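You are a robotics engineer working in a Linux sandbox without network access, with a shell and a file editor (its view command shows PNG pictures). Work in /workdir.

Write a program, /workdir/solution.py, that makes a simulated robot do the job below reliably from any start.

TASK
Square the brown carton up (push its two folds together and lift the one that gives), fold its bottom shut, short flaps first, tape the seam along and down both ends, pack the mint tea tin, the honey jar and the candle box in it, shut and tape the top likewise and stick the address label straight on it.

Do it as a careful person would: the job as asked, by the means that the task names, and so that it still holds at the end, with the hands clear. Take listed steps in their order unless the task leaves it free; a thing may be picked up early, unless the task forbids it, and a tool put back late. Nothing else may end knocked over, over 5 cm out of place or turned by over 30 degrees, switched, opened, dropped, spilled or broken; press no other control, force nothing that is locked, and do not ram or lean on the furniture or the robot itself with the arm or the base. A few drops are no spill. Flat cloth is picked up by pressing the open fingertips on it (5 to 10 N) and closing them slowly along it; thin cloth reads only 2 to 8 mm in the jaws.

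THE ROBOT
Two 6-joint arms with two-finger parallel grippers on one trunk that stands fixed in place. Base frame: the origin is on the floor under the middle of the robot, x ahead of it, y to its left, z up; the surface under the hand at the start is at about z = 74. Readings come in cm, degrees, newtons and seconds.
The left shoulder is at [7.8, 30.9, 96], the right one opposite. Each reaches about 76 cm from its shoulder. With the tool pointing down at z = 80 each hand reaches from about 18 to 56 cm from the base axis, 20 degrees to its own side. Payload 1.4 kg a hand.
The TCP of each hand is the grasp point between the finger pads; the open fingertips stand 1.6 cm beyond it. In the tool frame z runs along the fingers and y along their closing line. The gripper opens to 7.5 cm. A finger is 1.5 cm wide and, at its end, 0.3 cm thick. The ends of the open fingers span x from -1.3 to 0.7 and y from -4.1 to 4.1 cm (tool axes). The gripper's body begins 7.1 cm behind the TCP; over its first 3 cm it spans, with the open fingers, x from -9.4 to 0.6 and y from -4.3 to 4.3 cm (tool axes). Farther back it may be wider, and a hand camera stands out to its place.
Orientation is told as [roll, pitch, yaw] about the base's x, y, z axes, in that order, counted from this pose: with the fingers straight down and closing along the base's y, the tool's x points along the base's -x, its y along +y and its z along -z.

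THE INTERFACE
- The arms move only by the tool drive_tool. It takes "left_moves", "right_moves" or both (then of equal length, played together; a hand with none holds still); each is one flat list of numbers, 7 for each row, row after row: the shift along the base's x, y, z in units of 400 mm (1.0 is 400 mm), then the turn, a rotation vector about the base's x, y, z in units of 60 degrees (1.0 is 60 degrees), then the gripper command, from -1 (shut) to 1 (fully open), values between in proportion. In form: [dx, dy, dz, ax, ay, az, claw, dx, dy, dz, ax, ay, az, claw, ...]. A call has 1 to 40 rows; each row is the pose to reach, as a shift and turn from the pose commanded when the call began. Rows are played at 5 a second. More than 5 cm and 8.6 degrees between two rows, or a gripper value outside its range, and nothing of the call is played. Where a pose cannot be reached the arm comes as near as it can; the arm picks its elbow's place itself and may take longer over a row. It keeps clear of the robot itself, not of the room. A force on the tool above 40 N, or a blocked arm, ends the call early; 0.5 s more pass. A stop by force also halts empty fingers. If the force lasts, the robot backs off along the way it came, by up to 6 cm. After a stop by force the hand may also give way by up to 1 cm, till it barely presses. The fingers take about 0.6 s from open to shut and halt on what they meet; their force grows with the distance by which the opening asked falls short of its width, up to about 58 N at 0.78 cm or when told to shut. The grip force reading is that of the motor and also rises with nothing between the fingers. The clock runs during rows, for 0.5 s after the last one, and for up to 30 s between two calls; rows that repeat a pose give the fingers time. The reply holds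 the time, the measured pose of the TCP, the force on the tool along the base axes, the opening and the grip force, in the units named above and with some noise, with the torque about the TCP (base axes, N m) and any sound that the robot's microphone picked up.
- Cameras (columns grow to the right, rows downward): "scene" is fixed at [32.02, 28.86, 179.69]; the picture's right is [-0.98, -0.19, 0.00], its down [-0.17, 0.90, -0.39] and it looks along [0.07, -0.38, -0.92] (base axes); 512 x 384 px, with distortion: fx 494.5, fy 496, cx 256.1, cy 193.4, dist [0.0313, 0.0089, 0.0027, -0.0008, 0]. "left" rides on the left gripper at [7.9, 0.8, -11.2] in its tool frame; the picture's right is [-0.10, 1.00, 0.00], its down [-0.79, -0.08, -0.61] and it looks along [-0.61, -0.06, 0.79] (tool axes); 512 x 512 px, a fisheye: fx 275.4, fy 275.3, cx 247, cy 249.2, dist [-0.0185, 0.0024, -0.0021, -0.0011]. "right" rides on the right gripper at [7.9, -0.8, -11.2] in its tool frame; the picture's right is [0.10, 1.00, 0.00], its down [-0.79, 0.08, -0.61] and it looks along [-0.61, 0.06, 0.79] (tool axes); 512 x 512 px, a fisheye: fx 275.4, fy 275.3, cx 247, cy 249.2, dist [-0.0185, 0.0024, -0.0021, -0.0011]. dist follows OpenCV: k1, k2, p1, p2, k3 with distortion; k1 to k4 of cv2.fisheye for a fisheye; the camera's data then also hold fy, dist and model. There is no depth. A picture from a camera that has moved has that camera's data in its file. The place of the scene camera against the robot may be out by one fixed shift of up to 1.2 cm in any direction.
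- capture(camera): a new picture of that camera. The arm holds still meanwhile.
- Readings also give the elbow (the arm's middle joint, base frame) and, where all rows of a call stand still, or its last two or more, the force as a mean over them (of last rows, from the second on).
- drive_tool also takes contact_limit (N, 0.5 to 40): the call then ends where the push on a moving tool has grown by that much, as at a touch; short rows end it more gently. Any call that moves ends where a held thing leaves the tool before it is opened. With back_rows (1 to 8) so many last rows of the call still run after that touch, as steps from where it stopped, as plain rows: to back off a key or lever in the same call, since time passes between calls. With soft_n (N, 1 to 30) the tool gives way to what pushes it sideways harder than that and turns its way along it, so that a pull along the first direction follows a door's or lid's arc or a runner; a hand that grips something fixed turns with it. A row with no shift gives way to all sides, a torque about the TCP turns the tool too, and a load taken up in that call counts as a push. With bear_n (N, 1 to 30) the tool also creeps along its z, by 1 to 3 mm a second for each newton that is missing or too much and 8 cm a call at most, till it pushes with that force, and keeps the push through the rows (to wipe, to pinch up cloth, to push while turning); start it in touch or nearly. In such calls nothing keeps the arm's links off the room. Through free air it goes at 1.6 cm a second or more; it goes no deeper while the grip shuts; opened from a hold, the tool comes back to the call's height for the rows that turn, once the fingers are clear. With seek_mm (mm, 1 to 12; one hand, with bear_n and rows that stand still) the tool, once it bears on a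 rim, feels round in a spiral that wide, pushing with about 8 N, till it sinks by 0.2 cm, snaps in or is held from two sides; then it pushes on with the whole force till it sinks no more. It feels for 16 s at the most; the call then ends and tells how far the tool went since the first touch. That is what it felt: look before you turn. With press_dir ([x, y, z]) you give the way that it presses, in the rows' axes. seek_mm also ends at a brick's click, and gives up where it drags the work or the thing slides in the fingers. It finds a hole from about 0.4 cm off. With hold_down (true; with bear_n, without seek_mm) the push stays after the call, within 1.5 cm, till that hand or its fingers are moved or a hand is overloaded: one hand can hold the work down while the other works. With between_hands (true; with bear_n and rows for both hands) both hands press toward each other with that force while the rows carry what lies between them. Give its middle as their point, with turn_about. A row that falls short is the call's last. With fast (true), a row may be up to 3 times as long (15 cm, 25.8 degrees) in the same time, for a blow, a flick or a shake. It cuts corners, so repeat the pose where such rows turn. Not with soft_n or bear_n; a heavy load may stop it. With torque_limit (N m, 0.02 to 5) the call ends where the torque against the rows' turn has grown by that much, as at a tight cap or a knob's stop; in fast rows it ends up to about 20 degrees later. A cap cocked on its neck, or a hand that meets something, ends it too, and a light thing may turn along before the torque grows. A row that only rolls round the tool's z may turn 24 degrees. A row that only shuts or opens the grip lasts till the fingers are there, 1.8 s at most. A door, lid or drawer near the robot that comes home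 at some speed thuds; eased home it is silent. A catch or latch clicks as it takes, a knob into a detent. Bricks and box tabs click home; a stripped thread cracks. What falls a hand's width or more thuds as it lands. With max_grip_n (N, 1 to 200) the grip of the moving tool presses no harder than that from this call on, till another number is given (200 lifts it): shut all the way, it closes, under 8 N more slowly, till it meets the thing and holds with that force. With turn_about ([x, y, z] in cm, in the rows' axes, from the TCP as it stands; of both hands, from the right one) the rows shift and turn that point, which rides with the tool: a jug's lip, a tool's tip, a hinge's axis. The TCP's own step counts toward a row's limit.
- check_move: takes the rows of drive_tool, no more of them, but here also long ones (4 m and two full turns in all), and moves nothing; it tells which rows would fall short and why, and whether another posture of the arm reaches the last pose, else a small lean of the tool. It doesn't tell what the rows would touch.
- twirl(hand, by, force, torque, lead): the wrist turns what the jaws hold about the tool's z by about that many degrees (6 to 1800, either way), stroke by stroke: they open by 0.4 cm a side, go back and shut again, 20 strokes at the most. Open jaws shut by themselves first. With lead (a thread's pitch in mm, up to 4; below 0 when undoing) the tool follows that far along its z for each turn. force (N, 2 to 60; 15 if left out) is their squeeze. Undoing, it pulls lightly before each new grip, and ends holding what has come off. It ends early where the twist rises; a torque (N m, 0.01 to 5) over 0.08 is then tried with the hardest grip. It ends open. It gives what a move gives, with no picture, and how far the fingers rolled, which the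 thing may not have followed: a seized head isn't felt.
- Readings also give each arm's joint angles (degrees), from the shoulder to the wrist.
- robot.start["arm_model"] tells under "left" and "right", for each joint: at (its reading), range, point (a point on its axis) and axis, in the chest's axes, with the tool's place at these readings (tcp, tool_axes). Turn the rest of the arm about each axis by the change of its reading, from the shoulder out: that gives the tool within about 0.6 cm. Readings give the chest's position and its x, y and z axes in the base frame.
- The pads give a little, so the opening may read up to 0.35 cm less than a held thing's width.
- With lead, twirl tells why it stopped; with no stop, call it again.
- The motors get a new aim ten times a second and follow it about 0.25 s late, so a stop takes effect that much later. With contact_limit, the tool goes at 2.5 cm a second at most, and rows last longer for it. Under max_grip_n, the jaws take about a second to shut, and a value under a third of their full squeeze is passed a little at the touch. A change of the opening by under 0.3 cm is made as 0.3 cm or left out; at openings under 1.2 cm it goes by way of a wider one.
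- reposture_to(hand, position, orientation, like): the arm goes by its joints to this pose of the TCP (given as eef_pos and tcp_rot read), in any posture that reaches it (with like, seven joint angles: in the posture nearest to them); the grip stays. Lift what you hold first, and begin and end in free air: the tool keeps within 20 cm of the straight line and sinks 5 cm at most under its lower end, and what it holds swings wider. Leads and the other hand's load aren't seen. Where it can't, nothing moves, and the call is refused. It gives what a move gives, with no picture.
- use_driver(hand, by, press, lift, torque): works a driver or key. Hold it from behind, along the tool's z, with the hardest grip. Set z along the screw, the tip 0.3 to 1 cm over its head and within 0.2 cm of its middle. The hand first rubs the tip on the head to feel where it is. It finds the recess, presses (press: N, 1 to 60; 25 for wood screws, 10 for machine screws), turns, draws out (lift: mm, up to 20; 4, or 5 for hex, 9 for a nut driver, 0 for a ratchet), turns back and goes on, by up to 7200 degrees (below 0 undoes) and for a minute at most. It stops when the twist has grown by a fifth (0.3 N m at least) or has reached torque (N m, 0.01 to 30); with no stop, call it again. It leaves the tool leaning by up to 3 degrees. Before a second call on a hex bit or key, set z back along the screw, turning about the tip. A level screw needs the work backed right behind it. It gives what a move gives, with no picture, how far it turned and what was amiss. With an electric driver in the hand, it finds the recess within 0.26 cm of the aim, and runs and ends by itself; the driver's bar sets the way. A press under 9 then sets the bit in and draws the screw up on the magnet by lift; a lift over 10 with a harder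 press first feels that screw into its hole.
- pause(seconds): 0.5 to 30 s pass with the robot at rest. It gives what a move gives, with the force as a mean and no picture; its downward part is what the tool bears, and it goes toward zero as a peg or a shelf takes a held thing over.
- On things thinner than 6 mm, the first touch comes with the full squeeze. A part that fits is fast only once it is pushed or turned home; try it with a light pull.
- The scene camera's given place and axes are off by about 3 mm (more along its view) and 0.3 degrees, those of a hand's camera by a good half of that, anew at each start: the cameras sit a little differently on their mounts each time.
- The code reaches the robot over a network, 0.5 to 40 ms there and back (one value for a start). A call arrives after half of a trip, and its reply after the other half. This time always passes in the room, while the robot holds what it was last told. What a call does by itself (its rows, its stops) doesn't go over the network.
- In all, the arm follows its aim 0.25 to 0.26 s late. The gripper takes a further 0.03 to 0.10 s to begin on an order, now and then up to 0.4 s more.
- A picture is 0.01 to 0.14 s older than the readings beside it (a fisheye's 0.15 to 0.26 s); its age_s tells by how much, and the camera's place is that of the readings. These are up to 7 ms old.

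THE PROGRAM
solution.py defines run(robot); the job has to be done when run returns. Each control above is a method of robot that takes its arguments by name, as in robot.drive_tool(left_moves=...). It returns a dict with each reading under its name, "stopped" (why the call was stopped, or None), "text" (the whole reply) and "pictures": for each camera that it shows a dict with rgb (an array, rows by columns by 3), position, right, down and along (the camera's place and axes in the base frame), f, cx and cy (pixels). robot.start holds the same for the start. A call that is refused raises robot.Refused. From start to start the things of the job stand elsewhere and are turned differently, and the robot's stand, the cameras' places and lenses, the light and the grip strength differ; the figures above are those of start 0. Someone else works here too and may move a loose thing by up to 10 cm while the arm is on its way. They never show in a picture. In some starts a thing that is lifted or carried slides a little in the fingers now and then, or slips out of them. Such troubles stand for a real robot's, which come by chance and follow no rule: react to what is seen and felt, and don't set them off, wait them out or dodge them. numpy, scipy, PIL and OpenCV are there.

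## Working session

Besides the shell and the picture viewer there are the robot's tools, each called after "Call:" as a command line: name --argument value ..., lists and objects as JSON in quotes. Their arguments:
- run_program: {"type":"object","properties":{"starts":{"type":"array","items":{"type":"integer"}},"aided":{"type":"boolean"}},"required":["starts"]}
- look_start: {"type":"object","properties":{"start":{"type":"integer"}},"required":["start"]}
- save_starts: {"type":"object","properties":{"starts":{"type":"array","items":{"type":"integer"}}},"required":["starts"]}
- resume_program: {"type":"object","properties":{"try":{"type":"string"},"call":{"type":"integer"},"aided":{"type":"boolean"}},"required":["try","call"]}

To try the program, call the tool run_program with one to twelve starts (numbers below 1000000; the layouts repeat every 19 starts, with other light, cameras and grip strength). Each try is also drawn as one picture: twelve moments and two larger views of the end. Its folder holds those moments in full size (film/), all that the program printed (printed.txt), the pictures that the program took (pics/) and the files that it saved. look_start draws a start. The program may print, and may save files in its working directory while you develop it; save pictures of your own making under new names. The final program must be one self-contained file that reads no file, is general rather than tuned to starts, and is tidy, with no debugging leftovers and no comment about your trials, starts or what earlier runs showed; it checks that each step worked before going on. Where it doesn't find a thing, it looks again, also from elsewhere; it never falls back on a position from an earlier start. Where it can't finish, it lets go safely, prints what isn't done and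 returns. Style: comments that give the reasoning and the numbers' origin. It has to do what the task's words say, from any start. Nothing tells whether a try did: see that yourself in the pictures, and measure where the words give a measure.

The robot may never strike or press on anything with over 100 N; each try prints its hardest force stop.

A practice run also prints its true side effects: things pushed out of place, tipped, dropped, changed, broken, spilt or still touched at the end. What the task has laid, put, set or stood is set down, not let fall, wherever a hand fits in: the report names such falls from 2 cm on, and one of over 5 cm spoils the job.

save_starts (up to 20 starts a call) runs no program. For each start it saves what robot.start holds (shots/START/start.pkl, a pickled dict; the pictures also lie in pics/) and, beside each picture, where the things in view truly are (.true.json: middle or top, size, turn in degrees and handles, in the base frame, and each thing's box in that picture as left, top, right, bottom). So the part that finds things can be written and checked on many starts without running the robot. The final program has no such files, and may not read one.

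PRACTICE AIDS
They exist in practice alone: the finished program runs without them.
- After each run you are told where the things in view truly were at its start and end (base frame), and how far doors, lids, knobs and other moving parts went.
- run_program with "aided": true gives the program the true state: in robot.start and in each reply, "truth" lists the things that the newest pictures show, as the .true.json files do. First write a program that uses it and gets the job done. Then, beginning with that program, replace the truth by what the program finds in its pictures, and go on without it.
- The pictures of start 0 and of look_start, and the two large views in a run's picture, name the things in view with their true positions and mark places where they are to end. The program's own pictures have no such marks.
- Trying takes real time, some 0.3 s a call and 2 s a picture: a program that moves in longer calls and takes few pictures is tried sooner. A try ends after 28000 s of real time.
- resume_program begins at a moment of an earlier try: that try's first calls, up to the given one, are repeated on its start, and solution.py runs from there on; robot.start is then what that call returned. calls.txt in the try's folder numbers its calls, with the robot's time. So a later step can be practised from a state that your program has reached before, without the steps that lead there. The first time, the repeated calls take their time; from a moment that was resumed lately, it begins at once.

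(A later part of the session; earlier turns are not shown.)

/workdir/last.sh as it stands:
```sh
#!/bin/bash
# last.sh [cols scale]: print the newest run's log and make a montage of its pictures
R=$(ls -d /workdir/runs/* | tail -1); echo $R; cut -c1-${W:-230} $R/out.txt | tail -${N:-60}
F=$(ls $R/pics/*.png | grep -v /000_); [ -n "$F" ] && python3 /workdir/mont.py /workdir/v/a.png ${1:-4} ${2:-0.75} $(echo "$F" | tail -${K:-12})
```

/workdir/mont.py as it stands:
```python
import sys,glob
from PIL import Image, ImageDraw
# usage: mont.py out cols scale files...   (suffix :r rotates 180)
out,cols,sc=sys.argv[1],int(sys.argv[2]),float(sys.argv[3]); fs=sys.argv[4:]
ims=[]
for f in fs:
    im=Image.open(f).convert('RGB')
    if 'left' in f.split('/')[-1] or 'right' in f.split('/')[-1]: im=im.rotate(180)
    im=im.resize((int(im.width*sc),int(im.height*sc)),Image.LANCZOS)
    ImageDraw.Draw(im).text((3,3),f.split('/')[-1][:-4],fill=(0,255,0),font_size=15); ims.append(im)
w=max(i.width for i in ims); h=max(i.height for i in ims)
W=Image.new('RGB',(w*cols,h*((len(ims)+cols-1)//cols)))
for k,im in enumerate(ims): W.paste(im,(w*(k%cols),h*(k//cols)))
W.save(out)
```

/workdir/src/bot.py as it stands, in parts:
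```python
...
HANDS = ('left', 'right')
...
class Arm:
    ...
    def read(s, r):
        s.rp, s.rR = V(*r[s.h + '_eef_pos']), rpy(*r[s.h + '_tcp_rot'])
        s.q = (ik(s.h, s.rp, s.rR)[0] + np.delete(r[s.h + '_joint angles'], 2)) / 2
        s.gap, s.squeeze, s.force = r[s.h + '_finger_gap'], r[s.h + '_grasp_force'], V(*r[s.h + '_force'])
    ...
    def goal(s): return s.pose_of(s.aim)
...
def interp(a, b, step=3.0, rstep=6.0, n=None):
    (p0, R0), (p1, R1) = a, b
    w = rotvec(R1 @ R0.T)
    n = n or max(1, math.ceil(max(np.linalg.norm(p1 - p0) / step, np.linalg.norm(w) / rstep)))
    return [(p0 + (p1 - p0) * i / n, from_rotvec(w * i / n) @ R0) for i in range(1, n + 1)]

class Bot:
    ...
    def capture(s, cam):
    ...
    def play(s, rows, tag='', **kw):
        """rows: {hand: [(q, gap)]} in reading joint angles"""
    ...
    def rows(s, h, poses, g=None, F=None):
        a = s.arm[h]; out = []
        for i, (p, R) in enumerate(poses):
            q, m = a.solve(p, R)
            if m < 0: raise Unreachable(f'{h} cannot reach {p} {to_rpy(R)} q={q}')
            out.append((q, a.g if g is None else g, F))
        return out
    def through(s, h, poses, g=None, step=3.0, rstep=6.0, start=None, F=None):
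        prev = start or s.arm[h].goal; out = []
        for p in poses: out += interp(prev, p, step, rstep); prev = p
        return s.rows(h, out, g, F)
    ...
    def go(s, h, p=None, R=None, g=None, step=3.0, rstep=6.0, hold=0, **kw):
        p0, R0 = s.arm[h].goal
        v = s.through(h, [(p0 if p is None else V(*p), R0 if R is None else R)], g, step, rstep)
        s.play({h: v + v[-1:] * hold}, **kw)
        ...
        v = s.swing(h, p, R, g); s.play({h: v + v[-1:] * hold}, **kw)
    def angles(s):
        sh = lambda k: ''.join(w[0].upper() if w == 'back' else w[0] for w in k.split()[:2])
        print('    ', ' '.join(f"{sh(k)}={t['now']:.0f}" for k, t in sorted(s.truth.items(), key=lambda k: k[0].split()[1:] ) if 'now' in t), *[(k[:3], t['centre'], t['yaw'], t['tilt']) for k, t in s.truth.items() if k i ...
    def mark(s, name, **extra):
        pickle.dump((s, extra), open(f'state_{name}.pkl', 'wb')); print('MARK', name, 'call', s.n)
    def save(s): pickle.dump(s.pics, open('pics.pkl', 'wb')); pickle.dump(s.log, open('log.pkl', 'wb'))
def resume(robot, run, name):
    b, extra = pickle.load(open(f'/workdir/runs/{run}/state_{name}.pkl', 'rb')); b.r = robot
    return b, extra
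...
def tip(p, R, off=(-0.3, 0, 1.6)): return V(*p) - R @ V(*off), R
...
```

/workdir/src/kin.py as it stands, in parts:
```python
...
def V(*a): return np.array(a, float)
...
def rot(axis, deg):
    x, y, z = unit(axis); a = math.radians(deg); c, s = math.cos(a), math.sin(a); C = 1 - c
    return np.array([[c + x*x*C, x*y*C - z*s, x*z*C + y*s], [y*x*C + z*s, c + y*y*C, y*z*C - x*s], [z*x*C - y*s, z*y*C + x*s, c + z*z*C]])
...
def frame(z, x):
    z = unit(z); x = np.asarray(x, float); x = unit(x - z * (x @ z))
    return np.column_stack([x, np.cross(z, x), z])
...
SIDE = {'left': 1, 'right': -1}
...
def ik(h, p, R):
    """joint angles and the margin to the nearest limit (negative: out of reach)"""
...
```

Call:
resume_program --try "010_start18" --call 29 --aided true

```text
start 18: the program ran to its end; ended at 178 s after 26 calls; force stops 0; side effects: none; picture: runs/023_start18/film.png
truly, at the start (base frame, cm): brown carton middle [40.7, -8.1, 74.2], turned -85.0 degrees; mint tea tin middle [31.5, 24.4, 78.0], turned -90.0 degrees; brown carton inside top [36.5, -8.5, 81.8], turned -85.0 degrees; honey jar middle [31.5, 17.0, 77.8], turned -90.0 degrees; candle box middle [31.5, 9.6, 77.1], turned 0.0 degrees; address label middle [49.4, 17.0, 81.5], turned -90.0 degrees; brown carton front bottom flap middle [32.1, -8.8, 74.2], turned to 0.0 degrees (shut 90.0, open 0.0); brown carton left bottom flap middle [32.2, -5.3, 74.8], turned to 0.0 degrees (shut 90.0, open 0.0); brown carton left wall middle [40.4, -4.6, 74.8], turned to 2.0 degrees (shut 90.0, open 0.0); brown carton back bottom flap middle [33.3, -23.8, 75.1], turned to 0.0 degrees (shut 90.0, open 0.0); brown carton back wall middle [41.9, -23.1, 75.1], turned to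 178.0 degrees (shut 90.0, open 0.0); brown carton left top flap middle [48.7, -4.0, 74.8], turned to 0.0 degrees (shut 90.0, open 0.0); brown carton front top flap middle [49.3, -7.4, 74.2], turned to 0.0 degrees (shut 90.0, open 0.0); brown carton back top flap middle [50.5, -22.4, 75.1], turned to 0.0 degrees (shut 90.0, open 0.0); gift tray middle [31.5, 17.0, 74.7], turned -90.0 degrees; leaflet middle [69.0, -15.0, 87.3], turned -90.0 degrees
truly, at the end (base frame, cm): brown carton middle [42.0, -11.0, 74.2], turned -80.0 degrees; mint tea tin middle [31.5, 24.4, 78.0], turned -90.0 degrees; honey jar middle [31.5, 17.0, 77.8], turned -90.0 degrees; candle box middle [31.5, 9.6, 77.1], turned 0.0 degrees; address label middle [49.4, 17.0, 81.5], turned -90.0 degrees; brown carton left wall middle [40.7, -4.0, 80.8], turned to 57.6 degrees (shut 90.0, open 0.0); brown carton right bottom flap middle [36.6, -27.5, 80.6], turned to -0.0 degrees (shut 90.0, open 0.0); brown carton right wall middle [44.7, -26.0, 80.6], turned to 57.6 degrees (shut 90.0, open 0.0); brown carton left bottom flap middle [32.6, -5.5, 80.8], turned to 0.0 degrees (shut 90.0, open 0.0); brown carton left top flap middle [48.8, -2.6, 80.8], turned to 1.3 degrees (shut 90.0, open 0.0); brown carton front bottom flap middle [33.5, -12.6, 74.2], turned to 0.1 degrees (shut 90.0, open 0.0); brown carton right top flap middle [52.8, -24.5, 80.6], turned to -0.0 degrees (shut 90.0, open 0.0); red tape gun middle [40.6, -50.0, 76.9], turned 0.0 degrees; brown carton front top flap middle [50.5, -9.5, 74.2], turned to 0.5 degrees (shut 90.0, open 0.0); brown carton back bottom flap middle [35.0, -20.5, 87.2], turned to 0.1 degrees (shut 90.0, open 0.0); brown carton back wall middle [43.4, -18.9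, 87.2], turned to 122.4 degrees (shut 90.0, open 0.0)
truly, parts that move: brown carton front bottom flap turns from 90 (shut) to 0 (open) degrees: 0 at the start, 0 to 0.1 on the way, 0.1 at the end; brown carton left bottom flap turns from 90 (shut) to 0 (open) degrees: 0 at the start, 0 to 0 on the way, 0 at the end; brown carton left wall turns from 90 (shut) to 0 (open) degrees: 2 at the start, 2 to 108.6 on the way, 57.6 at the end; brown carton back bottom flap turns from 90 (shut) to 0 (open) degrees: 0 at the start, 0 to 0.1 on the way, 0.1 at the end; brown carton back wall turns from 90 (shut) to 0 (open) degrees: 178 at the start, 71.4 to 178 on the way, 122.4 at the end; brown carton left top flap turns from 90 (shut) to 0 (open) degrees: 0 at the start, 0 to 2.1 on the way, 1.3 at the end; brown carton front top flap turns from 90 (shut) to 0 (open) degrees: 0 at the start, 0 to 0.5 on the way, 0.5 at the end; brown carton back top flap turns from 90 (shut) to 0 (open) degrees: 0 at the start, 0 to 0 on the way, 0 at the end
wall 163
```

```bash
cd /workdir && K=1 ./last.sh 3 0.8 | grep -v '^\[' | sed 's/[lfBr][bt]=-\?[0-9]* //g' | cut -c1-70; cat runs/023*/calls.txt | tail -26 | cut -c1-40
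```

```text
/workdir/runs/023_start18
     lw=73 rw=73 Bw=107 ('bro', [42.1, -11.0, 74.4], -81.0, 1)
     lw=107 rw=107 Bw=73 ('bro', [42.1, -12.9, 80.5], -81.0, 34)
     lw=71 rw=71 Bw=109 ('bro', [42.0, -10.8, 74.2], -80.0, 0)
     lw=44 rw=44 Bw=136 ('bro', [42.0, -10.7, 74.2], -81.0, 0) ('red',
     lw=71 rw=71 Bw=109 ('bro', [42.0, -10.8, 74.2], -80.0, 0)
     lw=107 rw=107 Bw=73 ('bro', [42.3, -12.9, 80.4], -80.0, 35)
     lw=72 rw=72 Bw=108 ('bro', [41.9, -10.8, 74.2], -80.0, 0)
     lw=54 rw=54 Bw=126 ('bro', [41.9, -10.8, 74.2], -80.0, 0) ('red',
     lw=72 rw=72 Bw=108 ('bro', [42.0, -10.9, 74.2], -80.0, 0)
     lw=108 rw=108 Bw=72 ('bro', [42.5, -13.0, 80.5], -80.0, 35)
     lw=72 rw=72 Bw=108 ('bro', [42.1, -10.9, 74.2], -80.0, 0)
     lw=57 rw=57 Bw=123 ('bro', [42.1, -10.9, 74.2], -80.0, 0) ('red',
     lw=72 rw=72 Bw=108 ('bro', [42.2, -10.9, 74.2], -80.0, 0)
     lw=107 rw=107 Bw=73 ('bro', [42.4, -13.0, 80.3], -80.0, 34)
     lw=72 rw=72 Bw=108 ('bro', [41.9, -10.9, 74.2], -80.0, 0)
     lw=57 rw=57 Bw=123 ('bro', [41.9, -10.9, 74.2], -80.0, 0) ('red',
     lw=72 rw=72 Bw=108 ('bro', [42.1, -10.8, 74.2], -79.0, 0)
     lw=109 rw=109 Bw=71 ('bro', [42.4, -13.0, 80.6], -80.0, 35)
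     lw=73 rw=73 Bw=107 ('bro', [42.0, -11.1, 74.2], -80.0, 0)
     lw=58 rw=58 Bw=122 ('bro', [42.0, -11.0, 74.2], -80.0, 0) ('red',
     lw=58 rw=58 Bw=122 ('bro', [42.0, -11.0, 74.2], -80.0, 0) ('red',
30 32.5 s drive_tool
31 35.8 s drive_tool
32 39.1 s drive_tool
33 41.5 s drive_tool
34 43.8 s drive_tool
35 47.1 s drive_tool
36 51.6 s pause
37 55.0 s drive_tool
38 57.3 s drive_tool
39 59.6 s drive_tool
40 62.9 s drive_tool
41 73.5 s pause
42 76.8 s drive_tool
43 79.1 s drive_tool
44 81.4 s drive_tool
45 84.8 s drive_tool
46 110.3 s pause
47 113.6 s drive_tool
48 116.0 s drive_tool
49 118.3 s drive_tool
50 121.6 s drive_tool
51 152.1 s pause
52 155.4 s drive_tool
53 157.8 s drive_tool
54 178.3 s pause
55 178.3 s capture
```

```bash
cd /workdir && cat > t.py <<'E'
import sys; sys.path.insert(0,'src')
from bot import *
def clamp(h,C,ex,a,beta,side):
    n=ex*SIDE[h]; ey=np.cross(Z,ex); d=ey*math.sin(math.radians(a))+Z*math.cos(math.radians(a))
    z=d*math.cos(math.radians(beta))+n*math.sin(math.radians(beta))
    return tip(C-n*11.35,frame(z,n*side))
for beta in (35,45,55,65):
  for side in (1,-1):
    res=[]
    for cx in (28,32,36,40,44,48):
      for cy in (0,-8,-16,-24):
        best=(-999,)
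        for yaw in (-120,-105,-90,-75,-60):
          ex=rot(Z,yaw)@X
          for a0 in range(80,150,10):
            m=min(ik(h,*clamp(h,V(cx,cy,z),ex,a0+da,beta,side))[1] for h in HANDS for da,z in ((0,81.8),(0,87),(45,90),(90,88),(90,79.5)))
            best=max(best,(round(m),yaw,a0))
        res.append(f'{best[0]:3d}/{best[1]}/{best[2]}')
    print(beta,side); 
    for i in range(6): print('   ',28+4*i,' '.join(res[4*i:4*i+4]))
E
python3 t.py
```

```text
35 1
    28  -3/-90/140  -7/-90/140  -5/-120/110   1/-120/100
    32   2/-90/130  -3/-90/130  -8/-105/120  -3/-105/120
    36   3/-90/130   0/-90/120  -5/-105/120   1/-105/110
    40   8/-90/120   1/-90/120  -7/-90/120 -15/-105/110
    44   0/-90/120   1/-90/110  -5/-90/110 -15/-90/110
    48   5/-90/110  -3/-90/110  -3/-90/100 -12/-90/100
35 -1
    28   0/-90/140  -4/-60/110  -7/-90/130  -6/-120/100
    32   1/-90/130  -6/-75/120  -9/-90/130 -22/-105/120
    36   0/-90/120  -6/-60/100  -5/-90/120 -11/-90/100
    40   1/-90/120  -5/-90/120  -6/-75/100  -9/-90/110
    44  -6/-90/110 -11/-90/110  -7/-90/110  -9/-90/100
    48  -7/-90/110 -11/-90/110 -17/-90/100 -20/-75/90
45 1
    28   0/-90/140  -7/-90/140   3/-105/120   4/-120/110
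    32   5/-90/140  -2/-90/130   4/-105/130   1/-120/100
    36   9/-90/130  -1/-90/130   5/-105/120   0/-105/120
    40   9/-90/120   3/-90/120 -10/-90/120  -1/-105/100
    44   6/-90/120   2/-90/110  -8/-90/110  -8/-105/100
    48  10/-90/110   0/-90/110  -5/-90/100 -14/-90/90
45 -1
    28  -1/-60/110  -1/-75/120  -5/-120/110 -14/-120/110
    32  -1/-90/130  -5/-90/130 -11/-90/130 -27/-105/90
    36   2/-90/130  -5/-90/120   0/-90/110  -8/-105/110
    40   3/-90/120  -3/-90/120  -2/-90/110 -20/-90/100
    44  -3/-90/120  -7/-90/110  -9/-90/110 -13/-90/100
    48   1/-90/110  -8/-90/110  -9/-90/100 -19/-90/100
55 1
    28   4/-90/140  -6/-105/140   6/-120/110  13/-120/110
    32  10/-90/140  -4/-90/130   6/-105/120   6/-120/100
    36  14/-90/130   0/-90/130  10/-105/120  -6/-105/120
    40  13/-90/120   3/-90/120   6/-105/110  -2/-105/110
    44  12/-90/120   3/-90/110   0/-105/110   2/-105/100
    48  14/-90/110   1/-90/110  -8/-90/90 -14/-105/90
55 -1
    28  -5/-90/140  -4/-90/140 -14/-120/100 -25/-120/120
    32   3/-90/140  -1/-90/130  -4/-105/130 -22/-120/100
    36   8/-90/130  -6/-90/120  -4/-105/120 -32/-105/90
    40   1/-90/120  -3/-90/120  -9/-90/110 -12/-105/100
    44   4/-90/120  -4/-90/110  -7/-90/100 -12/-105/100
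    48   2/-90/110  -7/-90/110  -8/-90/100 -29/-90/90
65 1
    28   9/-90/140   2/-105/140  14/-120/110  11/-120/120
    32  16/-90/140   3/-105/130   1/-105/130  10/-120/100
    36  20/-90/130   1/-105/130   6/-105/130  -1/-120/90
    40  17/-90/120   0/-105/120  11/-105/120  -9/-105/100
    44  17/-90/120  -1/-90/110   8/-105/110  -5/-105/100
    48  20/-90/110   2/-90/100  -3/-105/100  -7/-105/90
65 -1
    28  -3/-90/140 -12/-90/140 -18/-120/120 -33/-120/130
    32   6/-90/140  -8/-90/130 -28/-105/100 -34/-105/80
    36  10/-90/130  -7/-90/130 -10/-105/110 -31/-120/90
    40   5/-90/130  -4/-90/120   0/-105/120 -37/-105/100
    44  10/-90/120  -5/-90/110  -6/-105/110 -34/-105/90
    48   5/-90/110  -7/-90/100 -18/-105/100 -19/-105/100
```

```bash
cd /workdir && python3 - <<'E'
s=open('src/bot.py').read()
i=s.index("    def angles(s):"); j=s.index("    def mark(")
s=s[:i]+'''    def angles(s):
        sh = lambda k: ''.join(w[0].upper() if w == 'back' else w[0] for w in k.split()[:2])
        T = s.truth; out = [f"{sh(k)}={t['now']:.0f}" for k, t in sorted(T.items(), key=lambda k: k[0].split()[1:]) if 'now' in t and 'flap' in k and abs(t['now']) > 1.5]
        for k in ('left wall', 'right wall', 'back wall'):
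            if k in T: s.th = T[k]['now'] if k[0] != 'b' else 180 - T[k]['now']; out.append(f'th={s.th:.0f}'); break
        if 'brown carton' in T: t = T['brown carton']; out += [t['centre'], t['yaw'], t['tilt']]
        print('    ', *out)
'''+s[j:]
open('src/bot.py','w').write(s)
E
cat > src/exp.py <<'E'
from bot import *
def run(robot):
    b, _ = resume(robot, '010_start18', 'sq90')
    try:
        C, ex, ey = V(41.9, -11.0, 74), rot(Z, -82) @ X, rot(Z, -82) @ Y
        W = lambda u, v, z: C + ex * u + ey * v + Z * z
        K = lambda th: W(11.3 + 15.2 * math.cos(math.radians(th)), -2, 0.6 + 15.2 * math.sin(math.radians(th)))
        RR = rot(ey, 12) @ frame(-Z, -ey)
        rt = lambda t: tip(K(t) + ex * 0.5 + RR[:, 2] * 2.3, RR)
        b.play({'right': b.through('right', [rt(t) for t in (84, 78, 72)], step=1.5)})
        p, R = b.arm['left'].goal; t0 = p + R @ V(-0.3, 0, 1.6); piv = t0 + ex * 22.3
        lt = lambda t, lean=0: tip(piv + rot(ey, t) @ (t0 - piv), rot(ey, -lean) @ R)
        b.play({'left': b.rows('left', [lt(t) for t in np.linspace(0, 64, 24)], F=ex * 1.5)}); b.angles()
        robot.pause(seconds=10); b.n += 1
        ts = np.linspace(0, 1, 24)
        b.play({'left': b.rows('left', [lt(64 * (1 - t), 13 * t) for t in ts], F=ex * 0.5), 'right': b.rows('right', [rt(72 + 20 * t) for t in ts])}); b.angles()
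        b.go('right', b.arm['right'].goal[0] + ex * 4 + Z * 1); b.angles()
        p, R = b.arm['left'].goal
        b.play({'left': b.through('left', [(p - ex * 1.5, R), (p - ex * 3 + Z * 6, R)], step=1)}); b.capture('scene'); b.angles(); b.mark('sq')
        t = b.truth['brown carton']; C = V(*t['centre'][:2], 74); ex = rot(Z, t['yaw']) @ X; ey = np.cross(Z, ex)
        def clamp(h, P, a, out=0, beta=48):
            n = ex * SIDE[h]; d = ey * math.sin(math.radians(a)) + Z * math.cos(math.radians(a))
            z = d * math.cos(math.radians(beta)) + n * math.sin(math.radians(beta))
            return tip(P - n * (11.5 + out), frame(z, np.cross(ex, d) * np.sign(np.cross(ex, -Z) @ -ey)))
        def both(pts, F, out=0, step=1.5):
            v = {h: [clamp(h, P, a, out) for P, a in pts] for h in HANDS}; rows = {h: [] for h in HANDS}; prev = {h: b.arm[h].goal for h in HANDS}
            for i in range(len(pts)):
                n = max(len(interp(prev[h], v[h][i], step, 4)) for h in HANDS)
                for h in HANDS: rows[h] += b.rows(h, interp(prev[h], v[h][i], n=n), F=ex * SIDE[h] * F); prev[h] = v[h][i]
            b.play(rows); b.angles()
        both([(W(0, 0, 8), 135)], 0, 2.5); both([(W(0, 0, 8), 135)], 0); both([(W(0, 0, 8), 135)] * 2, 4); b.mark('clamp')
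        both([(W(0, 0, 16), 135)], 4); both([(W(0, 0, 16), 160)], 4); both([(W(0, 0, 16), 180)], 4); b.capture('scene'); b.angles()
    finally: b.save()
E
```

```text
(no output)
```

Call:
resume_program --try "010_start18" --call 29 --aided true

```text
start 18: the program ran to its end; ended at 68 s after 14 calls; force stops 0; side effects: none; picture: runs/024_start18/film.png
truly, at the start (base frame, cm): brown carton middle [40.7, -8.1, 74.2], turned -85.0 degrees; mint tea tin middle [31.5, 24.4, 78.0], turned -90.0 degrees; brown carton inside top [36.5, -8.5, 81.8], turned -85.0 degrees; honey jar middle [31.5, 17.0, 77.8], turned -90.0 degrees; candle box middle [31.5, 9.6, 77.1], turned 0.0 degrees; address label middle [49.4, 17.0, 81.5], turned -90.0 degrees; brown carton front bottom flap middle [32.1, -8.8, 74.2], turned to 0.0 degrees (shut 90.0, open 0.0); brown carton left bottom flap middle [32.2, -5.3, 74.8], turned to 0.0 degrees (shut 90.0, open 0.0); brown carton left wall middle [40.4, -4.6, 74.8], turned to 2.0 degrees (shut 90.0, open 0.0); brown carton back bottom flap middle [33.3, -23.8, 75.1], turned to 0.0 degrees (shut 90.0, open 0.0); brown carton back wall middle [41.9, -23.1, 75.1], turned to 178.0 degrees (shut 90.0, open 0.0); brown carton left top flap middle [48.7, -4.0, 74.8], turned to 0.0 degrees (shut 90.0, open 0.0); brown carton front top flap middle [49.3, -7.4, 74.2], turned to 0.0 degrees (shut 90.0, open 0.0); brown carton back top flap middle [50.5, -22.4, 75.1], turned to 0.0 degrees (shut 90.0, open 0.0); gift tray middle [31.5, 17.0, 74.7], turned -90.0 degrees; leaflet middle [69.0, -15.0, 87.3], turned -90.0 degrees
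truly, at the end (base frame, cm): brown carton middle [40.1, -5.3, 74.2], turned -76.0 degrees; mint tea tin middle [31.5, 24.4, 78.0], turned -90.0 degrees; brown carton inside top [36.0, -6.3, 81.8], turned -76.0 degrees; honey jar middle [31.5, 17.0, 77.8], turned -90.0 degrees; candle box middle [31.5, 9.6, 77.1], turned 0.0 degrees; address label middle [49.4, 17.0, 81.5], turned -90.0 degrees; brown carton back wall middle [40.4, -6.9, 89.5], turned to 96.4 degrees (shut 90.0, open 0.0); brown carton back top flap middle [48.8, -4.9, 89.4], turned to 0.2 degrees (shut 90.0, open 0.0); brown carton right wall middle [42.9, -17.0, 81.8], turned to 83.6 degrees (shut 90.0, open 0.0); brown carton left wall middle [37.6, 4.8, 81.8], turned to 83.6 degrees (shut 90.0, open 0.0); brown carton right bottom flap middle [34.9, -18.9, 81.8], turned to -0.0 degrees (shut 90.0, open 0.0); brown carton back bottom flap middle [32.1, -9.0, 89.4], turned to 0.1 degrees (shut 90.0, open 0.0); brown carton left top flap middle [45.6, 6.6, 81.8], turned to 1.4 degrees (shut 90.0, open 0.0); brown carton left bottom flap middle [29.6, 2.8, 81.8], turned to 0.0 degrees (shut 90.0, open 0.0); brown carton right top flap middle [50.9, -15.0, 81.8], turned to -0.1 degrees (shut 90.0, open 0.0); brown carton front bottom flap middle [31.7, -7.3, 74.2], turned to 0.4 degrees (shut 90.0, open 0.0)
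truly, parts that move: brown carton front bottom flap turns from 90 (shut) to 0 (open) degrees: 0 at the start, 0 to 0.4 on the way, 0.4 at the end; brown carton left bottom flap turns from 90 (shut) to 0 (open) degrees: 0 at the start, 0 to 0 on the way, 0 at the end; brown carton left wall turns from 90 (shut) to 0 (open) degrees: 2 at the start, 2 to 135 on the way, 83.6 at the end; brown carton back bottom flap turns from 90 (shut) to 0 (open) degrees: 0 at the start, 0 to 0.1 on the way, 0.1 at the end; brown carton back wall turns from 90 (shut) to 0 (open) degrees: 178 at the start, 45 to 178 on the way, 96.4 at the end; brown carton left top flap turns from 90 (shut) to 0 (open) degrees: 0 at the start, 0 to 2.1 on the way, 1.4 at the end; brown carton front top flap turns from 90 (shut) to 0 (open) degrees: 0 at the start, 0 to 0 on the way, 0 at the end; brown carton back top flap turns from 90 (shut) to 0 (open) degrees: 0 at the start, 0 to 0.2 on the way, 0.2 at the end
wall 41
```

```bash
cd /workdir && K=2 ./last.sh 3 0.8
```

```text
/workdir/runs/024_start18
[30]  r 41.9 -27.5 88.4 e 0.0 -0.1 -0.0 r -0 0 -0 F -6 -0 -1
[31]  l 39.7 -11.8 95.4 e 0.4 0.0 -0.1 r -0 -1 0 F -6 8 -3
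     th=135 [42.5, -16.9, 84.2] -83.0 63
[33]  l 37.9 0.9 75.1 e -0.3 0.1 0.1 r -0 1 -0 F 0 1 4
[33]  r 41.2 -22.3 89.1 e 0.0 -0.1 -0.1 r -0 0 0 F 5 -1 1
     th=94 [42.0, -11.2, 74.2] -80.0 0
[34]  r 41.7 -26.3 90.1 e 0.1 0.1 -0.4 r 0 0 -1 F -4 1 -1
     th=92 [42.0, -11.2, 74.2] -80.0 0
[35]  l 37.5 3.8 81.1 e -0.1 0.0 -0.1 r 0 0 -0 F 4 -1 -3
     th=92 [42.0, -11.2, 74.2] -80.0 0
MARK sq call 36
[37]  l 38.4 3.6 82.5 e -0.2 0.2 -0.2 r 0 0 -0 F 1 -0 4
[37]  r 43.7 -26.3 82.5 e -0.2 -0.1 -0.2 r -0 1 -0 F 0 -0 2
     th=92 [42.0, -11.2, 74.2] -80.0 0
[38]  l 38.8 1.1 82.5 e 0.1 -0.0 0.1 r -0 -1 -0 F -2 3 2
[38]  r 43.2 -23.9 82.5 e -0.2 -0.1 -0.0 r -0 0 0 F 3 -2 -2
     th=90 [42.0, -11.2, 74.2] -80.0 0
[39]  l 38.8 1.1 82.5 e 0.1 -0.1 0.1 r -0 -0 0 F -4 6 3
[39]  r 43.2 -23.9 82.5 e -0.2 0.1 -0.1 r 0 0 0 F 3 -5 -3
     th=90 [42.0, -11.2, 74.2] -80.0 0
MARK clamp call 39
[40]  l 38.8 1.1 90.5 e 0.5 -1.1 1.8 r -3 -3 -1 F -0 0 -2
[40]  r 43.2 -23.9 90.5 e -0.4 0.7 0.0 r 1 2 1 F -0 1 -2
     th=83 [40.2, -5.9, 74.2] -76.0 0
[41]  l 39.2 1.2 90.9 e 0.6 -1.1 1.2 r -3 -3 -1 F -5 2 -0
[41]  r 43.6 -23.8 90.9 e -0.4 1.2 0.7 r 3 1 1 F -6 1 -0
     th=84 [40.1, -5.3, 74.2] -76.0 0
[42]  l 39.5 1.2 91.1 e 0.5 -0.9 0.7 r -2 -3 -1 F -5 2 -0
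[42]  r 43.9 -23.7 91.1 e -0.1 1.2 0.4 r 3 1 -0 F -6 1 0
     th=84 [40.1, -5.3, 74.2] -76.0 0
     th=84 [40.1, -5.3, 74.2] -76.0 0
```

```bash
cd /workdir; ls; ls runs | tail -8; wc -l src/*.py; cat solution.py; cat src/kin.py; cat src/cam.py
```

```text
cal.py
fitm.py
last.sh
mont.py
pics
runs
shots
solution.py
src
start0
t.py
v
017_start18
018_start18
019_start18
020_start18
021_start18
022_start18
023_start18
024_start18
   29 src/base0.py
  154 src/bot.py
   46 src/cam.py
   33 src/exp.py
   70 src/kin.py
  332 total
import sys; sys.path.insert(0, '/workdir/src')
def run(robot):
    import exp, time, contextlib, traceback
    t = time.time()
    with open('out.txt', 'w', buffering=1) as f, contextlib.redirect_stdout(f):
        try: exp.run(robot)
        except Exception: traceback.print_exc(file=f); sys.stderr.write('EXC\n')
    print('wall', round(time.time() - t))
import math
import numpy as np
from scipy.spatial.transform import Rotation as Rot

R_DOWN = np.diag([-1.0, 1.0, -1.0])
def V(*a): return np.array(a, float)
def rpy(r, p, y):
    return Rot.from_euler('xyz', [r, p, y], degrees=True).as_matrix() @ R_DOWN
def to_rpy(R):
    return Rot.from_matrix(R @ R_DOWN.T).as_euler('xyz', degrees=True)
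def unit(v):
    v = np.asarray(v, float); return v / np.linalg.norm(v)
def rot(axis, deg):
    x, y, z = unit(axis); a = math.radians(deg); c, s = math.cos(a), math.sin(a); C = 1 - c
    return np.array([[c + x*x*C, x*y*C - z*s, x*z*C + y*s], [y*x*C + z*s, c + y*y*C, y*z*C - x*s], [z*x*C - y*s, z*y*C + x*s, c + z*z*C]])
def rotvec(R): return Rot.from_matrix(R).as_rotvec(degrees=True)
def from_rotvec(w): return Rot.from_rotvec(w, degrees=True).as_matrix()
def frame(z, x):
    z = unit(z); x = np.asarray(x, float); x = unit(x - z * (x @ z))
    return np.column_stack([x, np.cross(z, x), z])
X, Y, Z = np.eye(3)
SIDE = {'left': 1, 'right': -1}
L1, L2, BEND, L3 = 26.4, 25.22, 13.76, 7.41
WRIST = V(-4.395, 0, -16.6)
QMIN = V(-148, -88, 2, -88, 2, -118); QMAX = V(173, 118, 175, 88, 178, 118)

def fk(h, q, full=False):
    s = SIDE[h]
    az = math.radians(-s * q[0]); e = V(math.cos(az), math.sin(az), 0); n = V(-e[1], e[0], 0)
    d = lambda a: e * math.sin(math.radians(a)) + Z * math.cos(math.radians(a))
    base = V(6, 30 * s, 96); p2 = base + 2 * e
    p3 = p2 + L1 * d(q[1]); p4 = p3 + L2 * d(q[1] + q[2] - BEND)
    a = q[1] + q[2] + q[3]; w = p4 + L3 * d(a)
    a5 = d(a + 90); R = np.column_stack([a5, n, d(a)])
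    R = rot(-s * a5, q[4] - 90) @ R
    R = R @ rot(-s * Z, q[5])
    p = w - R @ WRIST
    if full:
        return p, R, [base, p2, p3, p4, w, w], [-s * Z, n, n, n, -s * a5, -s * R[:, 2]]
    return p, R

def ik(h, p, R):
    """joint angles and the margin to the nearest limit (negative: out of reach)"""
    s = SIDE[h]
    w = p + R @ WRIST; b = w - V(6, 30 * s, 96)
    az = math.atan2(b[1], b[0]); e = V(math.cos(az), math.sin(az), 0); n = V(-e[1], e[0], 0)
    z = R[:, 2]; a = math.degrees(math.atan2(z @ e, z[2])) % 360
    if a > 330: a -= 360
    q5 = 90 + s * math.degrees(math.asin(max(-1, min(1, z @ n))))
    sa, ca = math.sin(math.radians(a)), math.cos(math.radians(a))
    a5 = e * ca - Z * sa
    q6 = s * math.degrees(math.atan2(a5 @ R[:, 1], a5 @ R[:, 0]))
    r = math.hypot(b[0], b[1]) - 2 - L3 * sa; hh = b[2] - L3 * ca
    D = math.hypot(r, hh); c = (D * D - L1 * L1 - L2 * L2) / (2 * L1 * L2)
    el = math.acos(max(-1, min(1, c)))
    q2 = math.degrees(math.atan2(r, hh) - math.atan2(L2 * math.sin(el), L1 + L2 * math.cos(el)))
    q3 = math.degrees(el) + BEND
    q = V(-s * math.degrees(az), q2, q3, a - q2 - q3, q5, q6)
    m = min((q - QMIN).min(), (QMAX - q).min(), (L1 + L2 - 0.6 - D) * 5)
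    return q, m

def jac(h, q):
    p, R, pts, ax = fk(h, q, True)
    return np.array([np.r_[np.cross(a, p - c), a] for c, a in zip(pts, ax)]).T

def grav(h, q):
    p, R, pts, ax = fk(h, q, True)
    e = np.cross(ax[1], Z)
    ms = [(1.2, (pts[1] + pts[2]) / 2), (1.0, (pts[2] + pts[3]) / 2), (0.45, pts[3]), (0.35, pts[4]), (0.75, pts[4] + R @ V(0.5, 0, 6))]
    return sum(m * 0.098 * ((c - pts[1]) @ e) for m, c in ms)
import numpy as np, cv2, json
from kin import *
class Cam:
    def __init__(s, d):
        s.rgb = d.get('rgb'); s.p = np.array(d['position'], float)
        R = np.column_stack([d['right'], d['down'], d['along']]); u, _, vt = np.linalg.svd(R); s.R = u @ vt
        s.f = V(d['f'], d.get('fy', d['f'])); s.c = V(d['cx'], d['cy']); s.k = np.array(d.get('dist', [0] * 5), float); s.fish = d.get('model') == 'fisheye'
    def project(s, P):
        c = (np.asarray(P, float) - s.p) @ s.R; k = s.k
        if s.fish:
            r = np.hypot(c[..., 0], c[..., 1]) + 1e-12; t = np.arctan2(r, c[..., 2]); t2 = t * t
            d = t * (1 + t2 * (k[0] + t2 * (k[1] + t2 * (k[2] + t2 * k[3]))))
            return c[..., :2] * (d / r)[..., None] * s.f + s.c
        x, y = c[..., 0] / c[..., 2], c[..., 1] / c[..., 2]; r2 = x * x + y * y
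        g = 1 + r2 * (k[0] + r2 * (k[1] + r2 * k[4]))
        return np.stack([x * g + 2 * k[2] * x * y + k[3] * (r2 + 2 * x * x), y * g + k[2] * (r2 + 2 * y * y) + 2 * k[3] * x * y], -1) * s.f + s.c
    def rays(s, uv):
        m = (np.asarray(uv, float) - s.c) / s.f; k = s.k
        if s.fish:
            d = np.hypot(m[..., 0], m[..., 1]) + 1e-12; t = d.copy()
            for _ in range(8):
                t2 = t * t; t = d / (1 + t2 * (k[0] + t2 * (k[1] + t2 * (k[2] + t2 * k[3]))))
            c = np.concatenate([m * (np.sin(t) / d)[..., None], np.cos(t)[..., None]], -1)
        else:
            x, y = m[..., 0].copy(), m[..., 1].copy()
            for _ in range(8):
                r2 = x * x + y * y; g = 1 + r2 * (k[0] + r2 * (k[1] + r2 * k[4]))
                x, y = (m[..., 0] - 2 * k[2] * x * y - k[3] * (r2 + 2 * x * x)) / g, (m[..., 1] - k[2] * (r2 + 2 * y * y) - 2 * k[3] * x * y) / g
            c = np.stack([x, y, np.ones_like(x)], -1); c /= np.linalg.norm(c, axis=-1, keepdims=True)
        return c @ s.R.T
    def on_plane(s, uv, z):
        d = s.rays(uv); return s.p + d * ((z - s.p[2]) / d[..., 2])[..., None]
    def sample(s, P, img=None):
        uv = s.project(P).astype(np.float32)
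        return cv2.remap(s.rgb if img is None else img, uv[..., 0], uv[..., 1], cv2.INTER_CUBIC)
def load(path):
    d = json.load(open(path[:-4] + '.json')); d['rgb'] = cv2.imread(path)[..., ::-1].copy(); return Cam(d)
def topview(c, x0, x1, y0, y1, z, res, grid=5):
    xs = np.arange(x1, x0, -res); ys = np.arange(y1, y0, -res)
    P = np.stack(np.broadcast_arrays(xs[:, None], ys[None, :], z), -1); im = c.sample(P).copy()
    if grid:
        for x in np.arange(np.ceil(x0 / grid) * grid, x1, grid):
            r = int(round((x1 - x) / res)); im[min(r,len(xs)-1), ::3] = (0, 255, 255); cv2.putText(im, f'{x:g}', (0, r), 0, 0.4, (0, 255, 0))
        for y in np.arange(np.ceil(y0 / grid) * grid, y1, grid):
            r = int(round((y1 - y) / res)); im[::3, min(r,len(ys)-1)] = (0, 255, 255); cv2.putText(im, f'{y:g}', (r, 10), 0, 0.4, (0, 255, 0))
    return im
```

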